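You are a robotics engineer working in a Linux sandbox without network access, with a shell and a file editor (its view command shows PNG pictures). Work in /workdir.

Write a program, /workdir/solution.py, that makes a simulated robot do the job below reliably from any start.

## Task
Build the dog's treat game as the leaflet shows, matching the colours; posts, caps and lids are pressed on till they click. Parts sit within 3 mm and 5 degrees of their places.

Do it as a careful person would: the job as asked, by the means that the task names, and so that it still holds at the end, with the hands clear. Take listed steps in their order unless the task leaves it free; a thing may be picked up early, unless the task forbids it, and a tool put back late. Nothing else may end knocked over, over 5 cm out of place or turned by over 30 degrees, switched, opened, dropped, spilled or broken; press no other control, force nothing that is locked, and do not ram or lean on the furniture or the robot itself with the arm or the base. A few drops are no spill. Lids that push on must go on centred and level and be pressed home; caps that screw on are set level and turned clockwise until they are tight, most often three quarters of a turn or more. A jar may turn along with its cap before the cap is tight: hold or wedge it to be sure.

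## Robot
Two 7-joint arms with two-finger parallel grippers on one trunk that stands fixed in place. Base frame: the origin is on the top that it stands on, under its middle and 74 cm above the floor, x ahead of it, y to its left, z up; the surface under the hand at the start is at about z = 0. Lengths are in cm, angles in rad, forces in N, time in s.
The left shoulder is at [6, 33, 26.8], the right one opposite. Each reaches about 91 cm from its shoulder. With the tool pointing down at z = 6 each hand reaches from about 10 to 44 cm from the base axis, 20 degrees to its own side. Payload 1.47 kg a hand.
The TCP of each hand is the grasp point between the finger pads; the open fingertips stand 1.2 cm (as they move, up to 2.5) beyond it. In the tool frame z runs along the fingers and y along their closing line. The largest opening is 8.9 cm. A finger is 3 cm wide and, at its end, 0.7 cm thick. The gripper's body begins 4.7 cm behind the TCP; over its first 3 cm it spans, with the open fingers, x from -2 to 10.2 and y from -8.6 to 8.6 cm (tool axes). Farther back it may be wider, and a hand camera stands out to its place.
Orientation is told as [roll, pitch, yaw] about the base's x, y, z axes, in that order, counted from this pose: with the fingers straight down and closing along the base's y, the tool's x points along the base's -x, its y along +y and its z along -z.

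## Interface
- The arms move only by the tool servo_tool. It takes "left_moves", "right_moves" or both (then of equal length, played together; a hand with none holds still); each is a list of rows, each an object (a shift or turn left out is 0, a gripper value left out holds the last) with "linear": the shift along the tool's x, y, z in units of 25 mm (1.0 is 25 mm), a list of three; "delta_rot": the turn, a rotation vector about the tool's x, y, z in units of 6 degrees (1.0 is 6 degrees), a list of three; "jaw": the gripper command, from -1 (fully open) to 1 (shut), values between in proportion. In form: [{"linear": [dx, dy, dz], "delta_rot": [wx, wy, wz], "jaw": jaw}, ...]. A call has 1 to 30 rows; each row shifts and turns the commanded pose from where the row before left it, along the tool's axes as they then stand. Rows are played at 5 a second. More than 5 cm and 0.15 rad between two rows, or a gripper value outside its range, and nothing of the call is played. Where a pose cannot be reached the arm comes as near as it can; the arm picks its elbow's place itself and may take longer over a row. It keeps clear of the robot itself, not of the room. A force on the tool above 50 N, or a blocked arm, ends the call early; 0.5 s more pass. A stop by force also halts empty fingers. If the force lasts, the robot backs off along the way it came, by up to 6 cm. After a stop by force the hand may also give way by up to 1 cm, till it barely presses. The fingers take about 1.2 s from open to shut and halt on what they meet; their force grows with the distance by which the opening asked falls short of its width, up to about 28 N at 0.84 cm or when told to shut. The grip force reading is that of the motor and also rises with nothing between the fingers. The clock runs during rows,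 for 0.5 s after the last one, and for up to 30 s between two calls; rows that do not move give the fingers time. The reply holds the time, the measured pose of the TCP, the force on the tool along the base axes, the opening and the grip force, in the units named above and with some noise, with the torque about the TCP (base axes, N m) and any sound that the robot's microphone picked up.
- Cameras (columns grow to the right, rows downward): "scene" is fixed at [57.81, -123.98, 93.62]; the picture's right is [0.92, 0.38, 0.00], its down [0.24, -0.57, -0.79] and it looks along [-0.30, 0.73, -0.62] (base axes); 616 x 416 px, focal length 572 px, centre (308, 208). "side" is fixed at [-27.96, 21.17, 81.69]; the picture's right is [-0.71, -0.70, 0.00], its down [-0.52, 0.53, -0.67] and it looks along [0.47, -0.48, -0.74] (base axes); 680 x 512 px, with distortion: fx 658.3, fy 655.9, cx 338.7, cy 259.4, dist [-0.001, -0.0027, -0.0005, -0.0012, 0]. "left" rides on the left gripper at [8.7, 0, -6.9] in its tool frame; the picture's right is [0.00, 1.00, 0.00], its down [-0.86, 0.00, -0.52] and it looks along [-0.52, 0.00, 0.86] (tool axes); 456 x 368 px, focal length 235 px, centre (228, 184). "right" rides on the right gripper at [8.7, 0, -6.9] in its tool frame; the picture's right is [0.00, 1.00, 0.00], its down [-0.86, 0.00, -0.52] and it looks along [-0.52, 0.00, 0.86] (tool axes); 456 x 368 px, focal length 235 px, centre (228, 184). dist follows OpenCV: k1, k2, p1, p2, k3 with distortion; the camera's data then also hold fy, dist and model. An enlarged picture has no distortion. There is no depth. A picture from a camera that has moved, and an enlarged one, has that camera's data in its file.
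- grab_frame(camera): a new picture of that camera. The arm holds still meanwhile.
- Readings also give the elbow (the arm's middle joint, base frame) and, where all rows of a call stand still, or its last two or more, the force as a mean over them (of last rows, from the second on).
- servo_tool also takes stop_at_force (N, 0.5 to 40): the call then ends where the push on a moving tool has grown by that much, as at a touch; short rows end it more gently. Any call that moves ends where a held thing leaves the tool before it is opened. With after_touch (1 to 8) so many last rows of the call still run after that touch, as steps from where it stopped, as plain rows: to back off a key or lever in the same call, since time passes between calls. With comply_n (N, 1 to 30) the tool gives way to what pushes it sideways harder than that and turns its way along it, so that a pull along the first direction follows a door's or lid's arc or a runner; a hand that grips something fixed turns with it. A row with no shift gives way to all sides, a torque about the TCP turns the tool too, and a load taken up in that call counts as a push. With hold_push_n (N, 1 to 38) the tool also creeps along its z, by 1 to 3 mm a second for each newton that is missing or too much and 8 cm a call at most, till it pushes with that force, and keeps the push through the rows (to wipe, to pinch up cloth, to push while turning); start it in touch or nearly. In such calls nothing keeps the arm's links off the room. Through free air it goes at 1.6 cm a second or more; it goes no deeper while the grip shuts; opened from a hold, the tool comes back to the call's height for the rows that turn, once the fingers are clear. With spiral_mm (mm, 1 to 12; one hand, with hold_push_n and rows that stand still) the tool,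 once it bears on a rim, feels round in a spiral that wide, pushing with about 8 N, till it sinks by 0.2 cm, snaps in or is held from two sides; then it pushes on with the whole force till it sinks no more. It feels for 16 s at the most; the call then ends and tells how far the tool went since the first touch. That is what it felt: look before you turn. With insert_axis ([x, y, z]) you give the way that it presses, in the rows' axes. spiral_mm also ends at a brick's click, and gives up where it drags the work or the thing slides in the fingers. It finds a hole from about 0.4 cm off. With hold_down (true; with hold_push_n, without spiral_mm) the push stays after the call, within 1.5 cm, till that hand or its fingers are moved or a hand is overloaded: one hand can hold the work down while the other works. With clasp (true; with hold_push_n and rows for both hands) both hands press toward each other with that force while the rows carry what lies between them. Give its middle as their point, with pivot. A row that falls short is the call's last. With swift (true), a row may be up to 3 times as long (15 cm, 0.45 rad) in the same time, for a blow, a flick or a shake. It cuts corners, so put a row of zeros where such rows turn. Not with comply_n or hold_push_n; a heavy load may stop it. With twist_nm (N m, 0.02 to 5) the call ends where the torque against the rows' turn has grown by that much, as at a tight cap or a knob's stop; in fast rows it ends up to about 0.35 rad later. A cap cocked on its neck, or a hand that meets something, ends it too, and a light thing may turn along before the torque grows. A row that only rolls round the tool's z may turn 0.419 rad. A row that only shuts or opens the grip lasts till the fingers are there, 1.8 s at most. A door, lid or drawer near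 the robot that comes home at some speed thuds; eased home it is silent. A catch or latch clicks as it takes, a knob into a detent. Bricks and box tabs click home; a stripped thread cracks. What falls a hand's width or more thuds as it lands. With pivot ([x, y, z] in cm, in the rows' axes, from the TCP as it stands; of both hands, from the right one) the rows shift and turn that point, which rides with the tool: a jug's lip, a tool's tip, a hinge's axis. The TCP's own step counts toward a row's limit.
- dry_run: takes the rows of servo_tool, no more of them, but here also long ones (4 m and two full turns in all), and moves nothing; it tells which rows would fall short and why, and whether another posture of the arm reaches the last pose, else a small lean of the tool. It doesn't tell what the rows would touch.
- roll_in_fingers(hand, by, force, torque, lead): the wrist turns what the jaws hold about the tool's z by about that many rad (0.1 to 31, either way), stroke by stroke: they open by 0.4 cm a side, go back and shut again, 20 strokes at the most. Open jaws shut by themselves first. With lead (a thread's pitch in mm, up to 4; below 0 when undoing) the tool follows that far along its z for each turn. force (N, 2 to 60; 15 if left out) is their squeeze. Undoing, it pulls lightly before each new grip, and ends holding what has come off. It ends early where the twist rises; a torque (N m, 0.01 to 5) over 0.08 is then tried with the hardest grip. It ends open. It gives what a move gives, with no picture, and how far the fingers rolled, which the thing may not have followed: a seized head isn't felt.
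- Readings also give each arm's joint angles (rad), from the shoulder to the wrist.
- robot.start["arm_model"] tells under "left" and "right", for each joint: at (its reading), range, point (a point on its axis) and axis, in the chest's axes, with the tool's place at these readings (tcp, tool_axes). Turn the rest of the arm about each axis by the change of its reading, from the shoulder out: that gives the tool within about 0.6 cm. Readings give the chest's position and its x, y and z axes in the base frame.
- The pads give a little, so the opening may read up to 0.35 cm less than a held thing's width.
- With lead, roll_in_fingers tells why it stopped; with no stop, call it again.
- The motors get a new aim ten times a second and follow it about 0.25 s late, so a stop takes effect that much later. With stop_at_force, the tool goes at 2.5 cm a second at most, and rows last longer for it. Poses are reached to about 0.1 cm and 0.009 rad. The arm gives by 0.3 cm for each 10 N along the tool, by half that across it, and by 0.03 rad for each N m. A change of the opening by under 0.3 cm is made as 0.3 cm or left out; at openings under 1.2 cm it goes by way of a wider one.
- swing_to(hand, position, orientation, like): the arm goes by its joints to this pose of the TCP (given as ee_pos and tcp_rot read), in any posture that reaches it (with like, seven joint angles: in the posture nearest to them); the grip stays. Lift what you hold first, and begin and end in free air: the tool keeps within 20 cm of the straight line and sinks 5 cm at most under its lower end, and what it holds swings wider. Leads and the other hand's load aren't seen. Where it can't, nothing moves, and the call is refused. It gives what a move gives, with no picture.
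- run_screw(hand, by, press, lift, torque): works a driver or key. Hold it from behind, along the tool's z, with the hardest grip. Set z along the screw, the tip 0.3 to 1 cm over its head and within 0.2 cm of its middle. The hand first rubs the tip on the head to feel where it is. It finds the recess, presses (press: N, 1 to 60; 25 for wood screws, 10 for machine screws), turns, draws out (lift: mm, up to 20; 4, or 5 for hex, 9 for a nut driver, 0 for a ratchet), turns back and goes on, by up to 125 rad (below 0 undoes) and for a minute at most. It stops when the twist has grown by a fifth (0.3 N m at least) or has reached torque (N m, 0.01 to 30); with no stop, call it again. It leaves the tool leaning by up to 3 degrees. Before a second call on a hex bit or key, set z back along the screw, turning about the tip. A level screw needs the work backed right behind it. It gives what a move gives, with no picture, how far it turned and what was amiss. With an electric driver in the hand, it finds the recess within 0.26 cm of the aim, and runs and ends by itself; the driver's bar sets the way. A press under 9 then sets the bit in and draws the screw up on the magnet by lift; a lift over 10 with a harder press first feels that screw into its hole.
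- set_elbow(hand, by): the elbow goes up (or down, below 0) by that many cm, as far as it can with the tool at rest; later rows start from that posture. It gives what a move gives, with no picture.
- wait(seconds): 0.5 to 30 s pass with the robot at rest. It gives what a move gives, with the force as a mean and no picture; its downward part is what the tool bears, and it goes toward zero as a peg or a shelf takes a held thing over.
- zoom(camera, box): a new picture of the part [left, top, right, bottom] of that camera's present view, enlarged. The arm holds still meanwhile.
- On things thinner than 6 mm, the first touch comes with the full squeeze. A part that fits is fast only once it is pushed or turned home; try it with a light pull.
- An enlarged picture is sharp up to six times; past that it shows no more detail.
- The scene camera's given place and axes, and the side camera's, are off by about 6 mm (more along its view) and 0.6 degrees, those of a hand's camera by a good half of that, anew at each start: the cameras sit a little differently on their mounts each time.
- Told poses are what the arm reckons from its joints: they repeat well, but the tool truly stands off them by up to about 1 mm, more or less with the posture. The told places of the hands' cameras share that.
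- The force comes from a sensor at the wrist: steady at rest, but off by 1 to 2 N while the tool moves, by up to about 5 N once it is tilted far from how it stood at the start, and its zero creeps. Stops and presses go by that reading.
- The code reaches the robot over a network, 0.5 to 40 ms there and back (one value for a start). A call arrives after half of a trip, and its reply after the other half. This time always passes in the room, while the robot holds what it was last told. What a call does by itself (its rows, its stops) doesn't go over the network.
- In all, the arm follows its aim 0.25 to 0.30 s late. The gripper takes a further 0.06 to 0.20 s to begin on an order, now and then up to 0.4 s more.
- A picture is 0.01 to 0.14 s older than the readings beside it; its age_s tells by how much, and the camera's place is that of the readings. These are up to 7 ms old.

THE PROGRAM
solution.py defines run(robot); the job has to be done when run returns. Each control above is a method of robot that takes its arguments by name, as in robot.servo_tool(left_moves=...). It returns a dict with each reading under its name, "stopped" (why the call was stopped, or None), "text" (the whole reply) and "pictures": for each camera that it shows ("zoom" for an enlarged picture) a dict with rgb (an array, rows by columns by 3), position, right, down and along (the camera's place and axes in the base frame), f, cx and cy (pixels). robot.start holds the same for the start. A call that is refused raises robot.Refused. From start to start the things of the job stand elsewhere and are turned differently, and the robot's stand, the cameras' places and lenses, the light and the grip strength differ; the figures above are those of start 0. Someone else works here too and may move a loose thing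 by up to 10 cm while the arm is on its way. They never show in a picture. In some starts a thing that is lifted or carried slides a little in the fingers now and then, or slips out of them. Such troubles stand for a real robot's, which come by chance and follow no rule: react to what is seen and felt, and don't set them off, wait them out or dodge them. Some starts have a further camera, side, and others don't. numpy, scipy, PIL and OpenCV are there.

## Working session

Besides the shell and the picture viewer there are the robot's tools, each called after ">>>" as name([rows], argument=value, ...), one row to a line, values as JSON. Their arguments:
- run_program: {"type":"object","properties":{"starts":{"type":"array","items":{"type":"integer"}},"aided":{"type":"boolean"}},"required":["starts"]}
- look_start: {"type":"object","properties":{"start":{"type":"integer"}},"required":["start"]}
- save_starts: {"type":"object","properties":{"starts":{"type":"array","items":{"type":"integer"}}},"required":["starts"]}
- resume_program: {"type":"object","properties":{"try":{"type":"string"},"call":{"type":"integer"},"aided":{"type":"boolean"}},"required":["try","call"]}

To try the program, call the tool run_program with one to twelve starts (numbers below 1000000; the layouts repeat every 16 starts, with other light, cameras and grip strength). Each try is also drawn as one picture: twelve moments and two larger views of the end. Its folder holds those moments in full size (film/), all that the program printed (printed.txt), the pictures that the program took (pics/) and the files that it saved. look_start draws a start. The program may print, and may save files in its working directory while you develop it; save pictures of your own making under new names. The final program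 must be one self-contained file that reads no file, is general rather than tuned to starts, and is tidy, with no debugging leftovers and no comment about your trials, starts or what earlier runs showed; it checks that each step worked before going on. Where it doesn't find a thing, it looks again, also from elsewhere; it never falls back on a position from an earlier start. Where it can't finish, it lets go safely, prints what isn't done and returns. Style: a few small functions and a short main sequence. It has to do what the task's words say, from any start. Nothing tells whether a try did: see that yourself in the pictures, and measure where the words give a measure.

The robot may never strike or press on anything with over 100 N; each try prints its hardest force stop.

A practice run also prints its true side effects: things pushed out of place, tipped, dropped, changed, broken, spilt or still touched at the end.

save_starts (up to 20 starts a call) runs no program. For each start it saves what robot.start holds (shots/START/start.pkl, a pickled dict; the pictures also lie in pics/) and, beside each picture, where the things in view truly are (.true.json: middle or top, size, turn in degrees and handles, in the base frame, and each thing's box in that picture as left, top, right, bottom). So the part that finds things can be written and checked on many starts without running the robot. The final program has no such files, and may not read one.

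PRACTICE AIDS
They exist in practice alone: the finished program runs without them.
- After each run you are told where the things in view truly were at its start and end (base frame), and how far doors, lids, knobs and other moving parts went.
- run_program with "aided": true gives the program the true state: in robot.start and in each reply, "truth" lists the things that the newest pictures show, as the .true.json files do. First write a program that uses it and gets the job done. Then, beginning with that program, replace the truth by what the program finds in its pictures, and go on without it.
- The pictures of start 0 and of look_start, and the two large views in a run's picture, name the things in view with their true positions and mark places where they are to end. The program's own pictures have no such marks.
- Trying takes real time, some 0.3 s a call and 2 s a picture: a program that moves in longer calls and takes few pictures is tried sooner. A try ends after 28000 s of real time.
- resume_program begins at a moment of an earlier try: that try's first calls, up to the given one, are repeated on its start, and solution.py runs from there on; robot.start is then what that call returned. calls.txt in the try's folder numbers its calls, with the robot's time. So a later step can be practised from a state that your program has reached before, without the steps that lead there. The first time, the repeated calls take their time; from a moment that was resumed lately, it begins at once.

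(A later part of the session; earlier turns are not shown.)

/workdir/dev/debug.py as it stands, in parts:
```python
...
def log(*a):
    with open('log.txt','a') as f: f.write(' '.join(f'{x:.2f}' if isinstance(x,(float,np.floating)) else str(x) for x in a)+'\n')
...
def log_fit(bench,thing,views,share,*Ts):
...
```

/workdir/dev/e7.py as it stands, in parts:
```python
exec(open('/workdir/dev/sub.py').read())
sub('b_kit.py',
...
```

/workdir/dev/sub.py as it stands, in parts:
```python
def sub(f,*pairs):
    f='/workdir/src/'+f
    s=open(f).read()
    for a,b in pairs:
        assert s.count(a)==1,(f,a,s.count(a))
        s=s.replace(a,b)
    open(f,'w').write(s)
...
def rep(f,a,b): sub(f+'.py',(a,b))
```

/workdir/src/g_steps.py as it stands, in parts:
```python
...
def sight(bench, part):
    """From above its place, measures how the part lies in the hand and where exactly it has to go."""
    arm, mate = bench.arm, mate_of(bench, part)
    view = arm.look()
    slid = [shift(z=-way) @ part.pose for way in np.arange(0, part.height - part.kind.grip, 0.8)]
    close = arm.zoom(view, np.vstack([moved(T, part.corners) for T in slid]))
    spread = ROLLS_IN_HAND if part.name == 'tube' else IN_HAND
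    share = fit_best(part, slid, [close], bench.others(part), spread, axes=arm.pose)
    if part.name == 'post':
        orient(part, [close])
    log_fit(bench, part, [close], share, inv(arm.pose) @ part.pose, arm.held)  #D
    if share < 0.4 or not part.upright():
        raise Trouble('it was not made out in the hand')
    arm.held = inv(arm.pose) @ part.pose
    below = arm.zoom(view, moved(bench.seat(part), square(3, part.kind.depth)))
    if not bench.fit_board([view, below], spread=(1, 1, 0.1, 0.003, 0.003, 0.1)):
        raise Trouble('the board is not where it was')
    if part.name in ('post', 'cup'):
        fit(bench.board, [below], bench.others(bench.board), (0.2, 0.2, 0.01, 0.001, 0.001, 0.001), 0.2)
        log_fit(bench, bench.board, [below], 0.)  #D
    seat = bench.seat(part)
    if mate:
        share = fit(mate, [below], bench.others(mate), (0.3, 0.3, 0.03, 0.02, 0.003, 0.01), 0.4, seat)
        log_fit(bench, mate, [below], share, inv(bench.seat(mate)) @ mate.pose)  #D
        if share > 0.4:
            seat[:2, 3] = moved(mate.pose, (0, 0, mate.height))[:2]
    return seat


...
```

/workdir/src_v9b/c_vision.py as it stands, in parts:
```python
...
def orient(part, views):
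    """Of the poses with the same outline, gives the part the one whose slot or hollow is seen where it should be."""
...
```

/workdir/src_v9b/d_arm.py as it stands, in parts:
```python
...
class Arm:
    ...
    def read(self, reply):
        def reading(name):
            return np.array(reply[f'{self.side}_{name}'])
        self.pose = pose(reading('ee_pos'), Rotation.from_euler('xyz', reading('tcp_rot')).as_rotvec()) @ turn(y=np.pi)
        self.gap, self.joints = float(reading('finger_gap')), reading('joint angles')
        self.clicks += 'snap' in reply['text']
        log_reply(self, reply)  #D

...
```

```bash
cd /workdir && cat dev/sub.py dev/lg.sh; ls dev | head -100; grep -h "^orient .* post" runs/076_start170/log.txt | head -20; sh dev/lg.sh 076_start170 170 | head -60
```

```text
def sub(f,*pairs):
    f='/workdir/src/'+f
    s=open(f).read()
    for a,b in pairs:
        assert s.count(a)==1,(f,a,s.count(a))
        s=s.replace(a,b)
    open(f,'w').write(s)
def between(f,a,b,new):
    f='/workdir/src/'+f
    s=open(f).read(); i=s.index(a); j=s.index(b,i) if b else len(s)
    open(f,'w').write(s[:i]+new+s[j:])

def rep(f,a,b): sub(f+'.py',(a,b))
#!/bin/bash
cut -c1-${2:-190} runs/$1/log.txt | grep -v '^   search\|^find\|^orient\|^error\|^over\|^dipped\|^righted\|^lowered\|board 0\.\|^mount\|^carry\|^   dry 11' | sed -E 's/; another posture.*//; s/ hand would fall short: row [0-9, ]*\(row [0-9]+//; s/ +/ /g'
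a.png
b.png
base.py
brief.sh
build.py
c1.py
c2.py
calls.py
debug.py
e1.py
e10.py
e11.py
e12.py
e13.py
e14.py
e15.py
e16.py
e17.py
e18.py
e19.py
e2.py
e3.py
e4.py
e5.py
e6.py
e7.py
e8.py
e9.py
final_v6.py
final_v7.py
final_v8.py
fix0.npy
inhand.pkl
inhand_o.pkl
lg.sh
lib.py
m.png
m0.png
m1.png
m1.py
m2.png
m2.py
m3.png
m3.py
m4.py
m5.py
measure.py
mont.py
o1.txt
o_a.txt
o_b.txt
o_new.txt
o_new2.txt
o_old.txt
pics.py
s1.py
s2.py
sol_012.py
story.py
sub.py
summ.py
t1.py
t10.py
t11.py
t12.py
t13.py
t14.py
t15.py
t16.py
t17.py
t18.py
t19.py
t2.py
t20.py
t21.py
t22.py
t23.py
t24.py
t25.py
t26.py
t27.py
t28.py
t29.py
t3.py
t30.py
t31.py
t32.py
t4.py
t40.py
t41.py
t42.py
t43.py
t44.py
t45.py
t46.py
t47.py
t48.py
t49.py
t5.py
t50.py
orient red post [ 0.24 -0.05 -0.01  0.  ]
orient red post [ 0.22  0.05 -0.02  0.  ]
orient yellow post [-0.06  0.17 -0.01  0.  ]
orient yellow post [-0.11  0.39 -0.02  0.05]
orient yellow post [ 0.17 -0.08  0.   -0.01]
orient yellow post [ 0.06  0.07  0.   -0.02]
orient blue post [ 0.17 -0.05  0.   -0.01]
orient blue post [ 0.06 -0.01  0.   -0.02]
===== red post
plan red post left 3.25 build [20.6 -0.99 11.48 -1.06 -0. 0. ] [50.08 -1.16 12.34 -0.25 -0. -0. ]
fit#4 t=145.0 red post 0.97 [17.45 15.53 5.99] 66.03
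plan red post left -9.79 build [20.89 -0.99 11.43 -1. 0. -0. ] [50.21 -1.16 12.34 -0.25 0. 0. ]
last look 0.97 0.06
fit#5 t=163.5 red post 0.75 [ 26.13 -13.12 20.48] 98.88 [ 0.01 -0.1 11.6 ][ 0.06 0.15 179.7 ] [ 0.04 -0. 11.39][ -0. 0. -179.86]
pressed 5 0.18 0
 ! t=190.1 stopped in row 8 (left hand): the force on the tool changed by as much as was asked; the commanded pose now li ['heard: snap']
pressed 22 0.06 1
fit#9 t=192.4 red post 0.90 [ 26.26 -13.16 6.87] 99.08
===== yellow post
plan yellow post left 3.32 build [30.44 -1.48 11.49 2.07 0. -0. ] [59.73 -1.2 12.33 -0.21 0. -0. ]
fit#10 t=204.1 yellow post 0.95 [8.89 3.03 5.99] 122.78
plan yellow post left -6.95 build [30.11 -1.47 11.43 2.05 0. -0. ] [59.73 -1.2 12.33 1.36 0. -0. ]
last look 0.95 0.01
 ! t=216.2 stopped in row 3 (left hand): the held thing left the tool; the commanded pose is now the measured one []
TROUBLE 1 t=216.2 yellow post it slipped out of the fingers
fit#12 t=247.5 yellow post 0.92 [8.9 2.98 5.74] 123.08 [ 8.87 2.97 -0.25][ 0.2 0.28 123.08]
 truth yellow post [ 0.1 -0.02 -0.26] 0 0
===== yellow post
plan yellow post left 2.77 build [30.16 -1.47 11.43 2.05 -0. 0. ] [59.68 -1.2 12.45 1.36 0. -0. ]
fit#13 t=260.8 yellow post 0.95 [9.09 3.18 5.99] 123.03
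plan yellow post left -6.96 build [29.98 -1.47 11.43 2.04 0. -0. ] [59.68 -1.2 12.45 1.36 0. -0. ]
last look 0.97 0.05
fit#14 t=280.7 yellow post 0.82 [ 27.66 -22.62 20.89] -171.07 [-0.09 -0.08 11.45][ -0.34 0.42 179.9 ] [-0.01 -0.03 11.41][ 0. -0.27 89.82]
pressed 5 0.18 0
 ! t=310.1 stopped in row 9 (left hand): the force on the tool changed by as much as was asked; the commanded pose now li ['heard: snap']
pressed 22 0.06 1
fit#18 t=312.4 yellow post 0.84 [ 27.92 -22.58 6.75] 99.30
===== blue post
plan blue post right 3.42 build [30.75 1.35 11.43 1.34 0. 0. ] [23.47 0.04 12.3 0.12 -0. -0. ]
fit#19 t=338.9 blue post 0.97 [12.53 -3.28 5.99] 65.16
plan blue post right -9.63 build [30.43 1.35 11.43 1.35 -0. -0. ] [23.47 0.04 12.3 0.12 -0. -0. ]
last look 0.98 0.05
fit#20 t=361.9 blue post 0.80 [ 29.57 -32.09 20.49] -80.24 [ 0.01 0.04 11.62][ -0.53 0.33 -89.85] [-0.04 0. 11.38][ -0.18 0.18 -89.75]
pressed 5 0.14 0
 ! t=388.3 stopped in row 7 (right hand): the force on the tool changed by as much as was asked; the commanded pose now l ['heard: snap']
pressed 22 0.02 1
fit#24 t=390.6 blue post 0.86 [ 29.4 -31.76 6.83] -80.85
===== tube
plan tube right 0.44 build [34.94 -1.1 8.99 -0.98 -0. 0. ] [26.03 0.64 12.99 1.1 -0. 0. ]
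fit#25 t=404.7 tube 0.77 [ 21.83 -64.13 5. ] 61.77
plan tube right -9.57 build [34.92 -1.1 8.93 -0.96 -0. 0. ] [26.03 0.64 12.99 1.1 -0. 0. ]
last look 0.81 0.05
fit#26 t=430.1 tube 0.86 [ 27.07 -17.62 19.3 ] -80.30 [-0.04 0.05 8.84][ -0.85 -0.11 -179.79] [ 0.01 -0.04 8.9 ][ -0.36 0.36 -179.76]
fit#28 t=442.2 tube 0.84 [ 26.95 -17.58 19.36] -80.28 [-0.17 0.04 8.84][ -2.83 -0.36 -179.76] [-0.04 0.05 8.84][ -0.85 -0.11 -179.79]
fit#30 t=454.6 tube 0.86 [ 27.03 -17.53 19.36] -80.29 [-0.23 0.08 8.82][ -3.42 -0.25 -179.75] [-0.17 0.04 8.84][ -2.83 -0.36 -179.76]
fit#32 t=467.0 tube 0.80 [ 26.97 -17.62 19.38] -80.28 [-0.39 0.05 8.82][ -5.72 -0.32 -179.7 ] [-0.23 0.08 8.82][ -3.42 -0.25 -179.75]
TROUBLE 2 t=478.2 tube it did not go in
set down [0.04 0.02 0.15] [-0.69 -0.19 -0.39 2.69 -0.23 0.61 1.17]
fit#35 t=537.6 tube 0.75 [ 22.04 -64.02 5.16] 68.35 [ 22.04 -64.01 0.16][ 0.1 -0.1 68.35]
 truth treat tube [0.14 0.08 0.16] 0 0
===== tube
plan tube right 0.97 build [34.92 -1.09 8.93 -0.85 -0. 0. ] [25.93 0.63 12.98 -2.03 -0. 0. ]
fit#36 t=548.0 tube 0.76 [ 22. -64.02 5. ] 68.70
plan tube right -9.03 build [34.9 -1.09 8.93 -0.85 0. -0. ] [25.93 0.63 12.98 -2.03 -0. 0. ]
last look 0.81 0.07
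fit#37 t=571.6 tube 0.82 [ 27.03 -17.73 19.32] 99.77 [ 0.05 -0.02 8.77][ -0.2 -0.29 -179.81] [ 0.01 -0.02 8.86][ 0.18 0.18 -179.88]
fit#39 t=583.7 tube 0.81 [ 27.05 -17.79 19.36] 99.81 [ 0.12 -0.03 8.76][ 0.43 -0.32 -179.77] [ 0.05 -0.02 8.77][ -0.2 -0.29 -179.81]
fit#41 t=596.0 tube 0.79 [ 26.99 -17.78 19.38] 99.66 [ 0.26 -0.04 8.81][ 2.44 -0.02 -179.91] [ 0.12 -0.03 8.76][ 0.43 -0.32 -179.77]
```

```bash
cd /workdir && ls runs | sed 's/_.*//' | uniq -c | tail -30; cat dev/build.py; cat dev/z_debug.py 2>/dev/null | head -120
```

```text
      1 047
      1 048
      6 049
      1 050
      1 051
      1 052
     10 053
      1 054
      8 055
      8 056
     10 057
      8 058
     12 059
      1 060
      1 061
      1 062
      1 063
      1 064
      8 065
      1 066
      1 067
      8 068
      1 069
      1 070
      1 071
      1 072
      1 073
      1 074
      1 075
      8 076
import sys,glob
s=''.join(open(f).read() for f in sorted(glob.glob('/workdir/src/*.py')))
if 'final' in sys.argv: s=''.join(l for l in s.splitlines(True) if not l.rstrip().endswith('#D'))
else: s+=open('/workdir/dev/debug.py').read()
for f in sys.argv[1:]:
    if f.endswith('.py'): s+='\n\n'+open(f).read()
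open('/workdir/solution.py','w').write(s); compile(s,'solution.py','exec'); print(len(s.splitlines()),'lines')
```

```bash
cd /workdir && cat dev/debug.py; cat > dev/t60.py <<'E'
import glob,re,numpy as np
rows={'table':[], 'hand':[], 'exam':[]}
for f in sorted(glob.glob('runs/0[4-9]*/log.txt')):
    L=open(f).read().splitlines()
    for i,l in enumerate(L):
        m=re.match(r'orient (\w+ post) \[(.*)\]',l)
        if not m: continue
        s=np.array(m.group(2).split(),float)
        nxt=L[i+1] if i+1<len(L) else ''
        n=nxt.count('[')
        kind='hand' if n>=5 else 'exam' if n>=3 else 'table'
        rows[kind].append((f,s,nxt))
for k,v in rows.items():
    print(k,len(v))
    marg=[]
    for f,s,n in v:
        o=np.sort(s)[::-1]; marg.append(o[0]-o[1])
    print(np.percentile(marg,[0,1,5,25,50,100]).round(2))
    for (f,s,n),m in zip(v,marg):
        if m<0.045 or (k=='hand' and s.argmax()!=0): print('  ',f[5:-8],s,n[:110])
E
python3 dev/t60.py
```

```text
# ---- debugging
np.set_printoptions(precision=2,suppress=True,linewidth=200)
_L={'n':0,'t':0,'truth':[],'pic':0}
def log(*a):
    with open('log.txt','a') as f: f.write(' '.join(f'{x:.2f}' if isinstance(x,(float,np.floating)) else str(x) for x in a)+'\n')
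def log_reply(arm,r):
    _L['t']=r['time_s']; _L['truth']=r.get('truth') or _L['truth']
    extra=[l for l in r['text'].split('\n') if not l.startswith(('left','right','chest','time_s','truth','stopped')) and l.strip()]
    h=arm.side
    with open('moves.txt','a') as f: f.write(f"t={r['time_s']} {h} p={r[h+'_ee_pos']} F={r[h+'_force']} gap={r[h+'_finger_gap']} q={r[h+'_joint angles']} el={r[h+'_elbow']} {(r['stopped'] or '')[:200]} {extra}\n")
    if (r['stopped'] and 'as much as was asked' not in r['stopped']) or any('heard' in e for e in extra): log('   !',f"t={r['time_s']}",(r['stopped'] or '')[:110],[e[:80] for e in extra if 'heard' in e])
def log_fit(bench,thing,views,share,*Ts):
    _L['pic']+=1
    log(f"fit#{_L['pic']} t={_L['t']}",thing,share,thing.centre(),np.degrees(heading_of(thing.pose[:,0])),*[f"{T[:3,3]}{np.degrees(turn_of(T if T[2,2]>0 else turn(x=np.pi)@T))}" for T in Ts])
    if thing.name!='board' and _L['truth'] and len(views)>=3:
        t=min(_L['truth'],key=lambda t:norm(thing.centre()-t['centre'])); log('    truth',t['name'],thing.centre()-t['centre'],t['tilt'],round(np.degrees(np.arccos(np.clip(thing.pose[2,2],-1,1)))))
    v=views[-1]; im=np.clip(v.rgb,0,255).astype(np.uint8)[...,::-1].copy()
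    for c,P,n in v.outline(thing,bench.others(thing)):
        for u in v.project(moved(thing.pose,P)): cv2.circle(im,tuple(int(k) for k in np.round(u)),1,(255,0,255),-1)
    cv2.imwrite(f"fit{_L['pic']:03d}.jpg",im)
def log_trouble(bench,part,trouble):
    import pickle
    _L['n']+=1
    log('TROUBLE',_L['n'],f"t={_L['t']}",part,trouble)
    def vw(v): return dict(told=v.told,f=v.f,centre=v.centre,size=v.size,free=np.packbits(v.free>0.5),side=v.arm and v.arm.side)
    pickle.dump(dict(board=bench.board.pose,parts=[(p.pose,bool(p.base),p.clicked) for p in bench.parts],part=part and bench.parts.index(part),truth=_L['truth'],
        arms=[{k:v for k,v in vars(a).items() if k not in ('robot','load')} for a in bench.arms],views=[vw(v) for v in bench.overviews]),open(f"trouble{_L['n']}.pkl",'wb'))
table 435
[0.   0.   0.02 0.17 0.17 0.25]
   049_start10 [ 0.   -0.03 -0.01 -0.07] fit#6 t=148.0 red post 0.99 [13.92 20.48  1.49] 31.29
   049_start13 [-0.   -0.06  0.   -0.04] fit#8 t=195.8 red post 0.93 [16.71 -0.76  1.49] 17.44
   049_start13 [-0.   -0.07  0.   -0.02] fit#9 t=239.0 red post 0.97 [ 14.21 -68.21   1.49] 86.72
   049_start14 [-0.04 -0.03 -0.03  0.  ] fit#10 t=248.0 red post 0.52 [7.89 5.36 4.3 ] 140.61
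   049_start14 [-0.03 -0.04 -0.02  0.  ] fit#12 t=275.8 red post 0.51 [7.94 5.39 4.28] 140.94
   049_start2 [ 0.   -0.05  0.   -0.05] fit#29 t=589.5 blue post 0.99 [22.71 -4.32  3.04] 158.79
   049_start9 [ 0.   -0.06  0.   -0.05] fit#10 t=240.0 red post 0.91 [19.24 -2.44  1.49] 46.33
   049_start9 [ 0.   -0.06  0.   -0.06] fit#30 t=552.7 blue post 0.99 [  3.43 -14.75   1.49] 110.73
   051_start13 [ 0.   -0.05  0.   -0.04] fit#9 t=608.9 yellow post 0.91 [8.4  5.64 1.49] 9.20
   052_start14 [-0.   -0.07  0.   -0.02] fit#9 t=334.7 red post 0.97 [ 24.84 -78.8    1.49] 94.42
   052_start14 [ 0.03 -0.07  0.   -0.05] fit#12 t=395.2 red post 0.88 [ 28.87 -75.62   1.49] 103.29
   053_start1 [ 0.   -0.06  0.   -0.05] fit#6 t=163.9 red post 0.88 [ 0.07 13.42  1.49] 66.95
   053_start1 [ 0.   -0.06  0.   -0.04] fit#29 t=555.1 blue post 0.99 [ 41.95 -27.47   3.77] 144.37
   053_start13 [ 0.   -0.05  0.   -0.07] fit#22 t=518.9 yellow post 1.00 [10.94  7.17  1.49] 13.42
   053_start14 [ 0.   -0.05  0.   -0.06] fit#18 t=405.1 yellow post 0.89 [ 7.19 -9.21  1.49] 28.84
   053_start14 [ 0.   -0.06  0.   -0.05] fit#32 t=667.4 blue post 0.99 [14.34  0.22  1.49] 44.47
   053_start14 [ 0.   -0.04 -0.01 -0.07] fit#35 t=761.8 blue post 0.98 [14.28  0.26  1.49] 44.29
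   053_start5 [0.19 0.16 0.   0.  ] fit#25 t=507.0 yellow post 0.47 [ 19.43 -16.32   5.99] 37.03
   053_start5 [ 0.08  0.05  0.   -0.03] fit#29 t=565.1 yellow post 0.33 [ 17.83 -17.18   2.56] 125.19
   053_start5 [ 0.12  0.11  0.   -0.02] fit#30 t=574.4 yellow post 0.36 [ 17.85 -17.24   2.56] 125.76
   053_start5 [ 0.12  0.1   0.   -0.02] fit#31 t=583.4 yellow post 0.36 [ 17.84 -17.16   2.56] 125.02
   053_start5 [ 0.   -0.06  0.   -0.02] fit#52 t=917.8 blue post 0.97 [53.18 10.31  1.49] 98.54
   053_start6 [ 0.   -0.05  0.   -0.07] fit#26 t=603.3 yellow post 0.91 [48.23 -6.55  1.49] 13.61
   053_start6 [ 0.02 -0.07  0.   -0.02] fit#27 t=654.5 yellow post 0.97 [ 24.95 -77.21   1.49] 102.71
   053_start6 [ 0.   -0.06  0.   -0.06] fit#31 t=748.4 yellow post 0.99 [ 32.8  -50.36   1.49] 143.29
   053_start6 [-0.05 -0.08  0.   -0.01] fit#32 t=785.5 yellow post 0.99 [ 24.1  -78.15   5.99] 125.70
   053_start9 [ 0.   -0.05  0.   -0.06] fit#21 t=436.2 yellow post 0.97 [ 9.05 11.11  1.49] -177.85
   053_start9 [ 0.   -0.05  0.   -0.05] fit#34 t=668.9 blue post 0.91 [ 7.02 -9.33  1.49] -1.80
   057_start23 [ 0.   -0.05  0.   -0.06] fit#24 t=339.9 blue post 0.80 [ 20.93 -15.77   4.19] 163.46
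   058_start22 [ 0.   -0.03 -0.02 -0.07] fit#12 t=223.9 yellow post 0.99 [9.7  3.61 1.49] 66.72
hand 234
[0.01 0.04 0.05 0.06 0.08 0.18]
   057_start19 [ 0.06  0.02  0.   -0.02] fit#22 t=382.6 blue post 0.78 [35.76 -5.13 20.77] 2.14 [-0.11  0.1  11.41][-0.3   0.59 90.12] [-0.02  0.05 11.
   058_start10 [ 0.13  0.09  0.   -0.02] fit#11 t=213.2 yellow post 0.92 [ 27.65 -22.41  18.78] 99.52 [-0.24 -0.26 13.38][ 1.68 -0.58 90.09] [ 0.02  0.
   076_start170 [ 0.06  0.07  0.   -0.02] fit#14 t=280.7 yellow post 0.82 [ 27.66 -22.62  20.89] -171.07 [-0.09 -0.08 11.45][ -0.34   0.42 179.9 ] [-0.0
exam 159
[0.   0.01 0.02 0.06 0.25 0.47]
   044_start5010 [-0.04 -0.13 -0.   -0.02] fit#4 t=213.0 red post 0.44 [26.   14.2   5.04] 66.37 [25.99 14.   11.04][  1.57   1.14 -66.38]
   049_start10 [-0.04 -0.13 -0.   -0.1 ] fit#5 t=134.2 red post 0.98 [13.87 20.39  1.51] 31.45 [17.   15.28  1.62][ 86.35 -24.71 -24.45]
   049_start10 [-0.01 -0.11  0.01 -0.12] fit#32 t=616.9 blue post 0.98 [24.15  1.15  1.5 ] 24.04 [26.6  -4.33  1.54][ 88.07 -19.22 -18.45]
   049_start13 [-0.01 -0.12  0.03 -0.1 ] fit#24 t=550.1 yellow post 0.92 [ 6.98 -0.09  1.45] 12.15 [ 8.25 -5.95  1.51][89.08 -9.5  -9.56]
   049_start13 [-0.01 -0.07  0.03 -0.1 ] fit#39 t=987.3 yellow post 0.85 [6.28 1.   1.47] 8.35 [ 7.16 -4.94  1.51][89.41 -6.71 -6.39]
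   049_start13 [-0.01 -0.08  0.03 -0.11] fit#41 t=1041.7 yellow post 0.81 [6.1  0.99 1.47] 8.80 [ 7.01 -4.94  1.49][89.64 -6.97 -6.84]
   049_start13 [-0.01 -0.09  0.14  0.14] fit#45 t=1163.0 yellow post 0.82 [6.11 1.08 1.28] 10.56 [ 7.21 -4.82  1.3 ][89.5  -8.34 -8.23]
   049_start13 [-0.01 -0.08  0.11  0.14] fit#49 t=1298.6 yellow post 0.82 [6.18 0.53 1.27] 130.30 [ 7.01 -5.41  1.25][-74.88  65.3   75.29]
   049_start13 [ 0.02 -0.09  0.1   0.14] fit#53 t=1377.8 yellow post 0.78 [6.17 0.52 1.25] -40.91 [ 6.81 -5.45  1.28][ 64.7  -71.68  64.69]
   049_start13 [ 0.01 -0.07  0.04 -0.1 ] fit#57 t=1502.8 yellow post 0.79 [6.07 0.5  1.43] 7.25 [ 6.82 -5.45  1.48][89.4  -5.79 -5.59]
   049_start13 [ 0.01 -0.08  0.01 -0.1 ] fit#59 t=1557.7 yellow post 0.81 [6.18 0.13 1.45] 6.00 [5.55 6.1  1.41][89.59  4.7   4.71]
   049_start13 [ 0.02 -0.08  0.05 -0.07] fit#66 t=1737.2 yellow post 0.81 [6.26 0.11 1.23] 1.58 [ 6.42 -5.89  1.25][89.86 -1.24 -1.24]
   049_start9 [ 0.01 -0.12  0.05 -0.09] fit#29 t=538.5 blue post 0.95 [  3.43 -14.76   1.44] 110.60 [  9.04 -12.65   1.46][ 57.61 -84.16 -83.87]
   052_start14 [ 0.01 -0.11  0.1   0.14] fit#5 t=222.9 red post 0.99 [7.68 5.16 4.17] -151.01 [10.67  9.67  1.58][  66.35   45.6  -118.45]
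   052_start14 [ 0.01 -0.11 -0.01 -0.13] fit#8 t=323.8 red post 0.96 [ 24.8  -78.8    1.61] 94.45 [ 18.82 -79.27   1.62][-66.89  72.55 -72.46]
   052_start14 [-0.   -0.13 -0.01 -0.13] fit#11 t=381.9 red post 0.97 [ 28.85 -75.6    1.64] 103.37 [ 23.01 -76.98   1.67][-61.9   78.93 -78.87]
   053_start1 [-0.01 -0.15  0.   -0.09] fit#5 t=141.6 red post 0.92 [ 0.6  13.18  1.3 ] 66.71 [ 6.11 10.8   1.37][ 78.05 -51.6  -51.91]
   053_start13 [-0.01 -0.12  0.01 -0.1 ] fit#21 t=497.7 yellow post 0.90 [10.9   7.18  1.45] 13.77 [12.33  1.35  1.57][ 88.41 -10.62 -10.95]
   053_start14 [-0.02 -0.11  0.02 -0.11] fit#34 t=747.2 blue post 0.96 [14.27  0.17  1.69] 44.72 [18.49 -4.09  1.83][ 83.2  -35.44 -34.19]
   053_start2 [-0.01 -0.11  0.03 -0.1 ] fit#19 t=422.1 yellow post 0.71 [6.59 6.68 1.49] 56.90 [11.62  3.4   1.5 ][ 80.38 -46.09 -42.29]
   053_start5 [ 0.14  0.1   0.   -0.1 ] fit#27 t=543.0 yellow post 0.82 [ 17.84 -17.19   2.64] 127.41 [ 13.09 -20.72   1.65][ 47.23  85.33 104.94]
   053_start6 [ 0.03 -0.1  -0.   -0.12] fit#25 t=590.0 yellow post 0.92 [48.21 -6.56  1.37] 13.70 [46.79 -0.73  1.38][-89.36  10.71 -10.79]
   053_start6 [ 0.05 -0.11  0.04 -0.11] fit#30 t=735.7 yellow post 0.77 [ 32.66 -50.43   1.51] 142.77 [ 29.03 -55.2    1.3 ][ 36.04 103.79 108.13]
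   053_start9 [ 0.01 -0.09  0.03 -0.09] fit#30 t=594.1 blue post 0.91 [ 6.96 -9.15  1.64] -1.61 [  6.79 -15.15   1.63][-89.9    2.81   0.29]
   057_start23 [ 0.14  0.03  0.11 -0.1 ] fit#21 t=279.5 blue post 0.77 [ 22.5  -24.6    4.17] 165.38 [ 20.98 -30.41   4.18][ -16.35  119.62 -120.14]
   058_start22 [-0.03 -0.14  0.01 -0.07] fit#11 t=204.7 yellow post 0.94 [10.23  3.45  1.49] 67.16 [15.76  1.12  1.58][ 77.58 -51.96 -52.16]
```

```bash
cd /workdir && python3 - <<'E'
exec(open('/workdir/dev/sub.py').read())
rep('g_steps',"""    if part.name == 'post':
        orient(part, [close])
    log_fit(bench, part, [close], share, inv(arm.pose)""","""    log_fit(bench, part, [close], share, inv(arm.pose)""")
E
awk '/===== orange lid/{p=1} /===== green cup/{p=0} p' runs/076_start163/log.txt | grep -v '^   search\|^find\|^orient' | cut -c1-220
```

```text
===== orange lid
plan orange lid left 3.92 build [71.35 -0.49  2.88  0.03  0.   -0.15] [57.93 -0.71 15.73  0.74  0.1  -0.11]
fit#50 t=573.7 orange lid 0.92 [69.06 -0.85  0.75] -1.75
plan orange lid left -6.08 build [71.41 -0.49  2.71 -0.06 -0.01 -0.15] [57.93 -0.71 15.74  0.74  0.1  -0.11]
last look 1.00 0.14
carry 20.87
fit#51 t=590.7 orange lid 0.83 [49.1  -4.47 23.44] 31.87 [-0.22 -0.01  2.69][ 2.59  8.82 30.09] [-0.25 -0.01  2.79][ 2.57  8.43 30.04]
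fit#52 t=590.7 board 0.95 [45.27 -0.78  1.48] -177.74
fit#53 t=590.7 tube 0.83 [50.29 -4.61  9.1 ] -177.88 [-0.06  0.03  0.02][-0.07  0.07 -0.14]
over [1. 0. 0.] [3.64 0.54 3.52] [0.24 6.1  0.01]
dipped [1. 0. 0.] [ 2.4   0.38 -1.6 ] [0.02 6.16 0.06]
righted [1. 0. 0.] [-1.35  1.3   1.05] [-0.21 -0.03  0.21]
lowered [1. 0. 0.] [-1.62 -3.02 -5.54] [-0.88 -0.02  0.49]
pressed 5 0.85 0
fit#54 t=613.6 board 0.93 [45.32 -0.82  1.49] -177.91
fit#55 t=613.6 orange lid 0.70 [50.23 -4.47 14.09] 32.10
error orange lid [0.05 0.14 0.29] [ 0.5  -1.56  0.02]
TROUBLE 1 t=613.6 orange lid it did not click
fit#56 t=626.0 board 0.95 [45.26 -0.86  1.49] -177.84
fit#57 t=642.5 orange lid 0.98 [50.26 -4.46 14.36] 8.69 [50.35 -4.38 13.62][ 5.86 -7.32  9.03]
    truth orange lid [-0.04  0.04  0.06] 11 9
error orange lid [0.06 0.23 0.59] [ 5.12 -7.89 -0.6 ]
===== orange lid
plan orange lid left 4.33 build [57.97 -0.7  16.32 -1.68 -0.    0.  ] [57.99 -0.71 15.73  0.69  0.1  -0.12]
fit#58 t=651.8 orange lid 1.00 [50.22 -4.55 14.51] 5.45
plan orange lid left -6.74 build [58.   -0.71 16.49 -1.67  0.    0.  ] [57.98 -0.71 15.76  0.76  0.13 -0.13]
last look 0.97 0.05
carry 20.84
fit#59 t=671.2 orange lid 0.89 [48.69 -4.78 23.24] 144.58 [-0.32  0.    2.82][ 14.58   4.98 141.15] [-0.29  0.    2.7 ][ 13.35   4.62 141.42]
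fit#60 t=671.2 board 0.95 [45.29 -0.85  1.49] -177.87
fit#61 t=671.2 tube 0.79 [50.43 -4.72  9.12] -177.99 [-0.18  0.15  0.03][ 0.82  0.09 -0.12]
over [1. 0. 0.] [2.83 0.93 4.94] [0.03 6.13 0.14]
dipped [1. 0. 0.] [ 1.8   0.22 -2.21] [0.14 6.3  0.17]
righted [1. 0. 0.] [-1.    0.35 -4.12] [ 0.45 -0.17  0.03]
lowered [1. 0. 0.] [-1.12  0.73 -8.92] [0.   0.11 0.07]
pressed 5 0.12 0
   ! t=694.7 stopped in row 10 (left hand): the force on the tool changed by as much as was asked; the commanded pose now l ['heard: snap']
pressed 22 -0.01 1
fit#62 t=697.2 board 0.98 [45.33 -0.82  1.51] -177.95
fit#63 t=697.2 orange lid 1.00 [50.53 -4.69 13.97] 144.39
error orange lid [-0.27 -0.09  0.14] [-0.52 -0.25 -0.16]
===== orange lid
plan orange lid left 28.81 stand [82.66 -0.48  3.07 -0.45 -0.33 -0.68] [36.   -0.32  2.92  1.3   0.72 -0.2 ]
fit#64 t=708.8 orange lid 0.92 [79.68 -6.02  0.75] 10.90
plan orange lid left 18.76 stand [82.7  -0.48  2.93 -0.37 -0.27 -0.7 ] [36.   -0.32  2.93  1.3   0.72 -0.2 ]
last look 1.00 0.19
carry 21.33
set down [-0.02  0.04  0.04] [ 1.61  0.33 -0.93  2.59 -0.89  0.64  2.47]
plan orange lid left 1.18 build [36.19 -0.3   2.51  0.23  0.    0.  ] [51.4  -0.83 15.58  0.87 -0.   -0.  ]
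fit#65 t=749.9 orange lid 1.00 [40.69 22.41  0.75] 117.63
plan orange lid left -8.82 build [36.27 -0.3   2.51  0.26 -0.   -0.  ] [51.4  -0.83 15.58  0.87 -0.   -0.  ]
last look 1.00 0.16
carry 20.64
fit#66 t=769.4 orange lid 0.86 [40.81 -4.89 23.39] 122.10 [ 0.09 -0.    2.51][  0.2   -0.05 120.29] [ 0.05 -0.01  2.61][ -0.05  -0.19 120.24]
fit#67 t=769.4 board 0.96 [45.32 -0.84  1.46] -177.88
fit#68 t=769.4 tube 0.83 [40.62 -5.01  9.09] -177.88 [ 0.04 -0.04  0.04][-0.46 -0.15  0.01]
over [1. 0. 0.] [2.1  0.09 5.61] [-0.03  6.17  0.17]
dipped [1. 0. 0.] [ 1.74  0.7  -0.89] [-0.03  6.17  0.17]
righted [1. 0. 0.] [-2.7  -0.94  0.27] [ 0.06 -0.02  0.29]
lowered [1. 0. 0.] [-1.74 -3.47 -5.8 ] [-0.68 -0.07  0.12]
pressed 5 1.06 0
fit#69 t=792.6 board 0.93 [45.3  -0.99  1.51] -177.47
fit#70 t=792.6 orange lid 0.55 [40.64 -5.35 14.02] 122.78
error orange lid [-0.13  0.11  0.21] [-0.82 -0.97  0.24]
TROUBLE 2 t=792.6 orange lid it did not click
fit#71 t=806.7 board 0.95 [45.26 -0.98  1.51] -177.37
fit#72 t=824.3 orange lid 0.96 [40.68 -5.36 14.37] 2.90 [40.76 -5.21 13.65][11.72 -7.09  3.64]
    truth orange lid [-0.02  0.04  0.07] 15 14
error orange lid [-0.01 -0.14  0.57] [11.41 -7.49  1.04]
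===== orange lid
plan orange lid left 3.51 build [51.79 -0.84 16.4  -1.24 -0.    0.  ] [51.45 -0.84 15.84  0.83  0.18 -0.16]
fit#73 t=834.2 orange lid 0.99 [40.66 -5.48 14.52] -1.87
plan orange lid left -7.21 build [51.87 -0.84 16.57 -1.22 -0.    0.  ] [51.45 -0.84 15.85  0.93  0.21 -0.15]
last look 0.99 0.06
carry 20.96
fit#74 t=853.5 orange lid 0.88 [38.56 -5.49 23.28] 122.78 [-0.41 -0.01  2.87][ 15.84   9.64 116.57] [-0.4  -0.    2.77][ 15.43   9.35 116.39]
fit#75 t=853.5 board 0.93 [45.25 -1.01  1.44] -177.35
fit#76 t=853.5 tube 0.78 [40.82 -5.25  9.11] -177.37 [-0.17  0.02  0.06][-0.09  0.02 -0.02]
over [1. 0. 0.] [2.87 0.17 6.43] [-0.25  6.03  0.11]
dipped [1. 0. 0.] [ 2.85  0.09 -1.07] [0.02 6.04 0.08]
righted [1. 0. 0.] [-2.05 -0.15 -1.21] [ 0.   -0.16 -0.26]
lowered [1. 0. 0.] [-1.39  0.4  -8.  ] [0.15 0.14 0.44]
pressed 5 0.11 0
   ! t=878.5 stopped in row 9 (left hand): the force on the tool changed by as much as was asked; the commanded pose now li ['heard: snap']
pressed 22 0.07 1
fit#77 t=880.8 board 0.97 [45.26 -0.99  1.51] -177.44
fit#78 t=880.8 orange lid 1.00 [40.92 -5.21 13.97] 122.87
error orange lid [-0.19 -0.22  0.15] [-0.02 -0.21  0.31]
```

```bash
cd /workdir && cat > dev/t61.py <<'E'
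import glob,re,numpy as np
out=[]
for f in sorted(glob.glob('runs/0[4-9]*/log.txt')):
    L=open(f).read().splitlines()
    cur=None; rec=None
    for i,l in enumerate(L):
        if l.startswith('====='): cur=l[6:]
        if cur!='orange lid': continue
        if l.startswith('plan'): side=l.split()[3]
        if l.startswith('lowered'):
            v=[np.array(x.split(),float) for x in re.findall(r'\[([^\]]*)\]',l)]
            pr=[x for x in L[i+1:i+8] if x.startswith('pressed')]
            d=[np.array(x.split(),float) for x in re.findall(r'\[([^\]]*)\]',[x for x in L[i-4:i] if x.startswith('dipped')][-1])]
            r=[np.array(x.split(),float) for x in re.findall(r'\[([^\]]*)\]',[x for x in L[i-4:i] if x.startswith('righted')][-1])]
            out.append((f[5:-8],side,v[0][0],d[1].round(1),r[1].round(1),v[1].round(1),[p[8:] for p in pr]))
z=np.array([o[5][2] for o in out]); print(len(out),np.percentile(z,[0,5,25,50,75,90,95,100]))
for o in out:
    if o[5][2]>-8.3 or abs(o[5][1])>1.5 or abs(o[5][0])>1.5: print(*o)
print()
for o in out[-24:]: print(*o)
E
python3 dev/t61.py
```

```text
141 [-11.6  -9.6  -8.9  -8.7  -8.   -4.1  -0.3   1.4]
055_start11 right -1.0 [-2.6  1.1 -2.2] [1.6 1.2 0. ] [ 0.2 -2.4 -6. ] ['22 0.06 1']
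055_start4 right -1.0 [-3.  -0.1 -1.8] [ 1.5  0.2 -1.9] [-0.1  0.2 -7.9] ['22 0.02 1']
055_start4 left -1.0 [-1.6  0.2 -2.2] [1.6 0.9 0.4] [ 1.1 -4.  -4.1] []
055_start50 left -1.0 [-2.4  0.8 -1.1] [ 2.3 -0.6 -0.3] [ 1.2 -2.9 -4.4] []
055_start50 left 1.0 [ 4.8  0.5 -1.2] [-2.1  0.6  1.2] [-0.3  0.2  0.4] []
055_start50 left -1.0 [-3.8  0.5 -2.1] [ 2.1 -0.1  0.5] [-0.2  3.4 -4.6] []
055_start50 left -1.0 [-2.8  0.6 -1.8] [1.8 0.8 0.2] [ 1.9  6.7 -4.1] []
055_start50 right -1.0 [-2.1 -0.5 -2.4] [0.6 0.3 0.9] [ 0.4 -0.   0.8] []
055_start50 right 1.0 [ 4.9  0.2 -1.8] [-2.9  0.6  1. ] [-1.5  0.4  1.1] []
055_start50 right -1.0 [-4.3 -0.3 -1.8] [ 1.5 -1.2  0.6] [0.8 0.5 1.4] []
055_start7 right -1.0 [-2.8  0.3 -1.7] [ 1.1  0.8 -1.7] [-0.3  0.4 -8. ] ['22 0.12 1']
056_start0 right -1.0 [-2.2  0.7 -1.4] [ 1.6 -1.  -0.9] [ 0.7  0.2 -8.1] ['22 0.02 1']
056_start15 right -1.0 [-2.7 -0.  -2.1] [ 1.7  0.  -2. ] [-0.4  1.1 -8. ] ['22 0.02 1']
056_start2 right -1.0 [-2.9 -0.2 -2.1] [ 1.3 -0.6 -1.5] [ 0.4  0.4 -7.8] ['22 0.00 1']
056_start3 left 1.0 [ 2.1  0.3 -1.6] [-1.4  1.1  1.2] [-0.8  0.3  1.2] []
056_start3 left 1.0 [ 2.3 -0.3 -2.2] [-2.1  0.7  0.8] [-0.7  0.  -1.9] []
056_start6 right -1.0 [-2.   0.4 -2.8] [ 0.8 -0.6 -2.7] [-0.2  1.9 -8.7] ['22 -0.01 1']
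056_start8 right 1.0 [ 2.7  0.  -2.6] [-1.4  0.8 -0.2] [-0.6  6.  -4.6] []
056_start8 right -1.0 [-4.2  0.6 -1.4] [ 2.2 -0.8  0.8] [ 1.4  7.3 -3. ] []
057_start13 left -1.0 [-2.4 -0.3 -1.8] [1.5 1.  1.2] [ 2.5 -2.6 -6.9] ['22 0.93 0', '32 -0.01 0', '40 -2.00 0']
057_start19 left 1.0 [ 2.2  0.1 -1.9] [-0.3  0.9 -0.7] [ 0.3  4.2 -4.1] []
057_start20 left -1.0 [-1.3 -0.3 -2.8] [ 1.7 -1.9 -1.2] [ 0.8 -3.6 -5.2] []
057_start20 left 1.0 [ 3.8 -0.7 -1.6] [-2.9  1.5  1. ] [-0.5  0.4  0.6] []
057_start23 right -1.0 [-2.5 -0.  -2.3] [ 1.6  0.7 -1.8] [ 0.5  0.2 -8.2] ['22 0.00 1']
057_start28 right -1.0 [-2.7  0.8 -2.7] [ 2.1 -0.9 -3.9] [-0.2  1.7 -9.4] ['22 0.12 1']
057_start28 right -1.0 [-2.2  0.7 -2.3] [ 1.7 -0.2 -2.4] [ 0.4  1.6 -9.1] ['22 0.01 1']
057_start9 right -1.0 [-2.3  0.3 -2.5] [ 1.   0.2 -1.8] [-0.   2.  -8.9] ['22 0.15 1']
058_start10 right -1.0 [-2.2 -0.2 -1.9] [ 1.2  0.4 -0.7] [ 0.3  0.6 -8.2] ['5 0.17 0', '22 0.09 1']
058_start13 left -1.0 [-2.6 -0.8 -1.4] [ 2.4 -0.8  0.3] [ 2.5 -2.2 -5. ] []
058_start21 right -1.0 [-3.8  0.2 -1.9] [ 1.4  0.8 -1.5] [ 0.7  1.6 -8.6] ['5 0.06 0', '22 0.00 1']
058_start27 right -1.0 [-3.4 -0.2 -0.8] [ 1.9 -0.9  0.9] [ 0.5  1.1 -0.3] []
058_start27 right -1.0 [-2.4 -0.1 -2.1] [1.4 0.4 0.4] [ 0.3  5.2 -4.4] []
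058_start27 right 1.0 [ 3.7 -0.5 -1.7] [-2.9  1.3 -0. ] [-1.7  5.6 -4.4] []
058_start27 right -1.0 [-4.3 -0.  -2.1] [ 1.9 -0.4 -3.1] [ 0.2  1.6 -8.8] ['5 0.15 0', '22 0.08 1']
058_start30 right -1.0 [-2.4  0.1 -2. ] [ 1.2 -1.  -2.4] [ 0.1  1.6 -9.2] ['5 0.11 0', '22 0.04 1']
065_start122 right -1.0 [-2.6  0.5 -2.2] [ 1.5  0.3 -2.2] [ 0.4  1.8 -9.2] ['5 0.12 0', '22 -0.02 1']
065_start124 right -1.0 [-2.5  0.3 -2.4] [ 1.7 -0.6 -2.1] [ 0.1  2.3 -8.8] ['5 0.13 0', '22 0.03 1']
065_start126 right -1.0 [-2.6  0.4 -2.5] [ 1.2 -0.8 -2.6] [ 0.   1.8 -9.1] ['5 0.10 0', '22 0.00 1']
065_start138 right -1.0 [-2.8 -0.3 -2.1] [1.7 0.  0.4] [-0.6 -0.2 -4.8] []
065_start140 right -1.0 [-2.3  0.5 -2.6] [ 1.9  0.2 -2.3] [ 0.4  0.5 -8.1] ['5 0.16 0', '22 0.03 1']
065_start142 right -1.0 [-2.6  0.4 -2.4] [ 1.4  0.5 -2. ] [ 0.2  1.9 -8.6] ['5 0.16 0', '22 0.10 1']
068_start144 right -1.0 [-3.3 -0.6 -1.9] [1.  1.  1.6] [-0.   0.2  0.9] []
068_start148 right 1.0 [ 2.4  0.  -2.1] [-2.4  0.6 -0.9] [-0.7  4.6 -4.8] []
068_start157 right -1.0 [-2.4 -0.2 -2.3] [1.  0.3 0.3] [ 0.4 -0.8 -3.3] []
068_start157 right 1.0 [ 3.5  0.  -0.1] [-1.6  0.7  1.2] [-0.7  4.  -3.9] []
068_start158 right -1.0 [-2.3 -0.2 -2.2] [ 1.2 -0.3 -2.2] [ 0.4  0.6 -7.8] ['5 0.09 0', '22 -0.02 1']
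076_start163 left 1.0 [ 2.4  0.4 -1.6] [-1.4  1.3  1. ] [-1.6 -3.  -5.5] ['5 0.85 0']
076_start163 left 1.0 [ 1.7  0.7 -0.9] [-2.7 -0.9  0.3] [-1.7 -3.5 -5.8] ['5 1.06 0']
076_start163 left 1.0 [ 2.8  0.1 -1.1] [-2.  -0.2 -1.2] [-1.4  0.4 -8. ] ['5 0.11 0', '22 0.07 1']
076_start167 right -1.0 [-2.6  0.3 -2.9] [ 1.4  0.1 -2.9] [ 0.3  1.8 -8.9] ['5 0.19 0', '22 0.07 1']
076_start167 right -1.0 [-2.4  0.5 -1.6] [ 2.  -0.7  0.4] [ 0.2  0.7 -0.5] []
076_start167 right 1.0 [ 3.8  0.1 -1.6] [-2.4 -0.3  1.2] [-2.1  4.7 -4.5] []
076_start172 right -1.0 [-2.7 -0.4 -3.6] [ 1.3  0.3 -3. ] [ 0.2  1.5 -8.2] ['5 0.16 0', '22 0.04 1']
076_start183 right -1.0 [-2.4 -0.8 -2.4] [1.2 0.2 0.2] [-0.6 -0.3 -0.5] []
076_start183 right 1.0 [ 3.5  0.5 -1.3] [-2.2 -0.2 -1.7] [-0.5  1.6 -8.8] ['5 0.12 0', '22 0.02 1']

068_start157 right -1.0 [-2.4 -0.2 -2.3] [1.  0.3 0.3] [ 0.4 -0.8 -3.3] []
068_start157 right 1.0 [ 3.5  0.  -0.1] [-1.6  0.7  1.2] [-0.7  4.  -3.9] []
068_start157 right 1.0 [ 4.5 -0.3 -0.9] [-2.9  0.4 -1.2] [-1.  -1.1 -9.1] ['5 0.14 0', '22 0.10 1']
068_start158 right -1.0 [-2.6  0.8 -1.2] [ 1.2  0.2 -0.9] [ 0.2  0.1 -9.6] []
068_start158 right -1.0 [-2.3 -0.2 -2.2] [ 1.2 -0.3 -2.2] [ 0.4  0.6 -7.8] ['5 0.09 0', '22 -0.02 1']
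076_start163 left 1.0 [ 2.4  0.4 -1.6] [-1.4  1.3  1. ] [-1.6 -3.  -5.5] ['5 0.85 0']
076_start163 left 1.0 [ 1.8  0.2 -2.2] [-1.   0.4 -4.1] [-1.1  0.7 -8.9] ['5 0.12 0', '22 -0.01 1']
076_start163 left 1.0 [ 1.7  0.7 -0.9] [-2.7 -0.9  0.3] [-1.7 -3.5 -5.8] ['5 1.06 0']
076_start163 left 1.0 [ 2.8  0.1 -1.1] [-2.  -0.2 -1.2] [-1.4  0.4 -8. ] ['5 0.11 0', '22 0.07 1']
076_start164 right -1.0 [-2.   0.6 -1.1] [ 0.6 -0.1 -1.5] [ 0.   1.  -8.8] ['5 0.15 0', '22 0.02 1']
076_start164 right 1.0 [ 2.1 -0.4 -3.1] [-1.7  0.8 -2.9] [ 0.8  1.2 -8.9] ['5 0.13 0', '22 0.19 1']
076_start167 right -1.0 [-2.6  0.3 -2.9] [ 1.4  0.1 -2.9] [ 0.3  1.8 -8.9] ['5 0.19 0', '22 0.07 1']
076_start167 right -1.0 [-2.4  0.5 -1.6] [ 2.  -0.7  0.4] [ 0.2  0.7 -0.5] []
076_start167 right 1.0 [ 3.8  0.1 -1.6] [-2.4 -0.3  1.2] [-2.1  4.7 -4.5] []
076_start167 right 1.0 [ 3.5  0.1 -4.8] [-1.2 -0.  -3.1] [ -0.9   1.2 -11.6] ['5 0.18 0', '22 0.10 1']
076_start172 right -1.0 [-2.7 -0.4 -3.6] [ 1.3  0.3 -3. ] [ 0.2  1.5 -8.2] ['5 0.16 0', '22 0.04 1']
076_start172 right -1.0 [-1.4 -0.8 -2.7] [ 1.1 -0.  -3.2] [ 0.7  1.5 -8.8] ['5 0.14 0', '22 0.03 1']
076_start173 right -1.0 [-2.3  0.2 -2.6] [ 2.  -0.3 -2.8] [-0.4  0.9 -8.9] ['5 0.09 0', '22 -0.04 1']
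076_start173 right -1.0 [-2.8 -0.2 -1.8] [ 0.8 -0.7 -2.3] [ 0.1  1.5 -8.9] ['5 0.11 0', '22 -0.01 1']
076_start174 right -1.0 [-2.1  0.3 -2.8] [ 2.9 -0.4 -3.6] [-0.8  0.7 -8.8] ['5 0.11 0', '22 0.03 1']
076_start174 right -1.0 [-2.2 -0.2 -2.2] [ 2.1  0.6 -2.4] [ 0.   1.3 -9. ] ['5 0.12 0', '22 0.12 1']
076_start183 right -1.0 [-2.4 -0.1 -2.5] [ 1.6 -0.1 -2.2] [-0.6  1.3 -9.3] ['5 0.14 0', '22 0.04 1']
076_start183 right -1.0 [-2.4 -0.8 -2.4] [1.2 0.2 0.2] [-0.6 -0.3 -0.5] []
076_start183 right 1.0 [ 3.5  0.5 -1.3] [-2.2 -0.2 -1.7] [-0.5  1.6 -8.8] ['5 0.12 0', '22 0.02 1']
```

```bash
cd /workdir && cat > dev/t62.py <<'E'
import glob,re,numpy as np,collections
out=collections.defaultdict(list)
for f in sorted(glob.glob('runs/0[4-9]*/log.txt')):
    L=open(f).read().splitlines()
    cur=None
    for i,l in enumerate(L):
        if l.startswith('====='): cur=l.split()[-1]
        if l.startswith('lowered'):
            v=[np.array(x.split(),float) for x in re.findall(r'\[([^\]]*)\]',l)]
            nx=''
            for x in L[i+1:i+25]:
                if x.startswith('over'): nx='retry';break
                if x.startswith('TROUBLE'): nx='T:'+x[-20:];break
                if x.startswith('====='): nx='ok';break
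            out[cur].append((v[1][2],nx,f[5:-8]))
for k,v in out.items():
    z=np.array([o[0] for o in v if o[1]=='ok']); print(k,len(v),len(z),np.percentile(z,[0,5,50,95,99,100]).round(1), 'top ok',np.sort(z)[::-1][:6].round(1))
    print('   not ok',sorted([(round(o[0],1),o[1]) for o in v if o[1] not in('ok','')])[:14], sum(o[1]=='retry' for o in v))
E
python3 dev/t62.py
```

```text
post 232 208 [-21.6 -18.3 -17.4 -16.9 -15.4 -13.9] top ok [-13.9 -13.9 -15.4 -16.2 -16.6 -16.7]
   not ok [(np.float64(-17.3), 'retry'), (np.float64(-2.4), 'retry'), (np.float64(-2.3), 'retry')] 3
tube 166 109 [-26.4 -26.2 -25.8 -25.5 -25.4 -25.4] top ok [-25.4 -25.4 -25.5 -25.5 -25.5 -25.5]
   not ok [(np.float64(-25.8), 'T:ers closed to 6.3 cm'), (np.float64(-1.2), 'retry'), (np.float64(-0.4), 'retry'), (np.float64(0.1), 'retry'), (np.float64(0.3), 'retry'), (np.float64(1.0), 'T:ube it did not go in'), (np.float64(1.2), 'retry'), (np.float64(1.3), 'retry'), (np.float64(1.3), 'retry'), (np.float64(1.5), 'retry'), (np.float64(1.6), 'T:ube it did not go in'), (np.float64(1.7), 'retry'), (np.float64(1.8), 'retry'), (np.float64(1.8), 'retry')] 40
cap 186 161 [-14.  -11.7 -11.   -9.5  -9.1  -7.7] top ok [-7.7 -9.  -9.2 -9.2 -9.2 -9.4]
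   not ok [(np.float64(-5.9), 'retry'), (np.float64(-5.2), 'retry'), (np.float64(-4.8), 'retry'), (np.float64(-1.5), 'retry'), (np.float64(-1.2), 'retry'), (np.float64(-1.1), 'retry'), (np.float64(-0.9), 'retry'), (np.float64(-0.8), 'retry'), (np.float64(-0.7), 'retry'), (np.float64(-0.6), 'retry'), (np.float64(-0.4), 'retry'), (np.float64(-0.4), 'retry'), (np.float64(-0.4), 'retry'), (np.float64(-0.3), 'retry')] 17
lid 141 104 [-11.6  -9.8  -8.8  -8.   -7.8  -6. ] top ok [-6.  -7.8 -7.8 -7.9 -8.  -8. ]
   not ok [(np.float64(-8.5), 'T:orange lid test drop'), (np.float64(-6.9), 'T:not sit in its place'), (np.float64(-5.8), 'T:lid it did not click'), (np.float64(-5.5), 'T:lid it did not click'), (np.float64(-5.2), 'retry'), (np.float64(-5.0), 'retry'), (np.float64(-4.8), 'retry'), (np.float64(-4.8), 'retry'), (np.float64(-4.6), 'T:made out in the hand'), (np.float64(-4.6), 'retry'), (np.float64(-4.5), 'retry'), (np.float64(-4.4), 'retry'), (np.float64(-4.4), 'retry'), (np.float64(-4.4), 'retry')] 24
cup 164 100 [-10.6 -10.3  -9.6  -8.2  -7.8  -7.3] top ok [-7.3 -7.8 -7.8 -7.9 -8.  -8.2]
   not ok [(np.float64(-10.8), 'T: is not where it was'), (np.float64(-10.4), 'T:ell short of its aim'), (np.float64(-10.2), 'T: is not where it was'), (np.float64(-9.9), 'T:ell short of its aim'), (np.float64(-9.4), 'T: is not where it was'), (np.float64(-9.3), 'T:ell short of its aim'), (np.float64(-8.6), 'retry'), (np.float64(-8.1), 'T:ell short of its aim'), (np.float64(-3.9), 'retry'), (np.float64(-3.4), 'retry'), (np.float64(-3.4), 'retry'), (np.float64(-2.9), 'T:long as the tool got'), (np.float64(3.9), 'retry')] 5
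```

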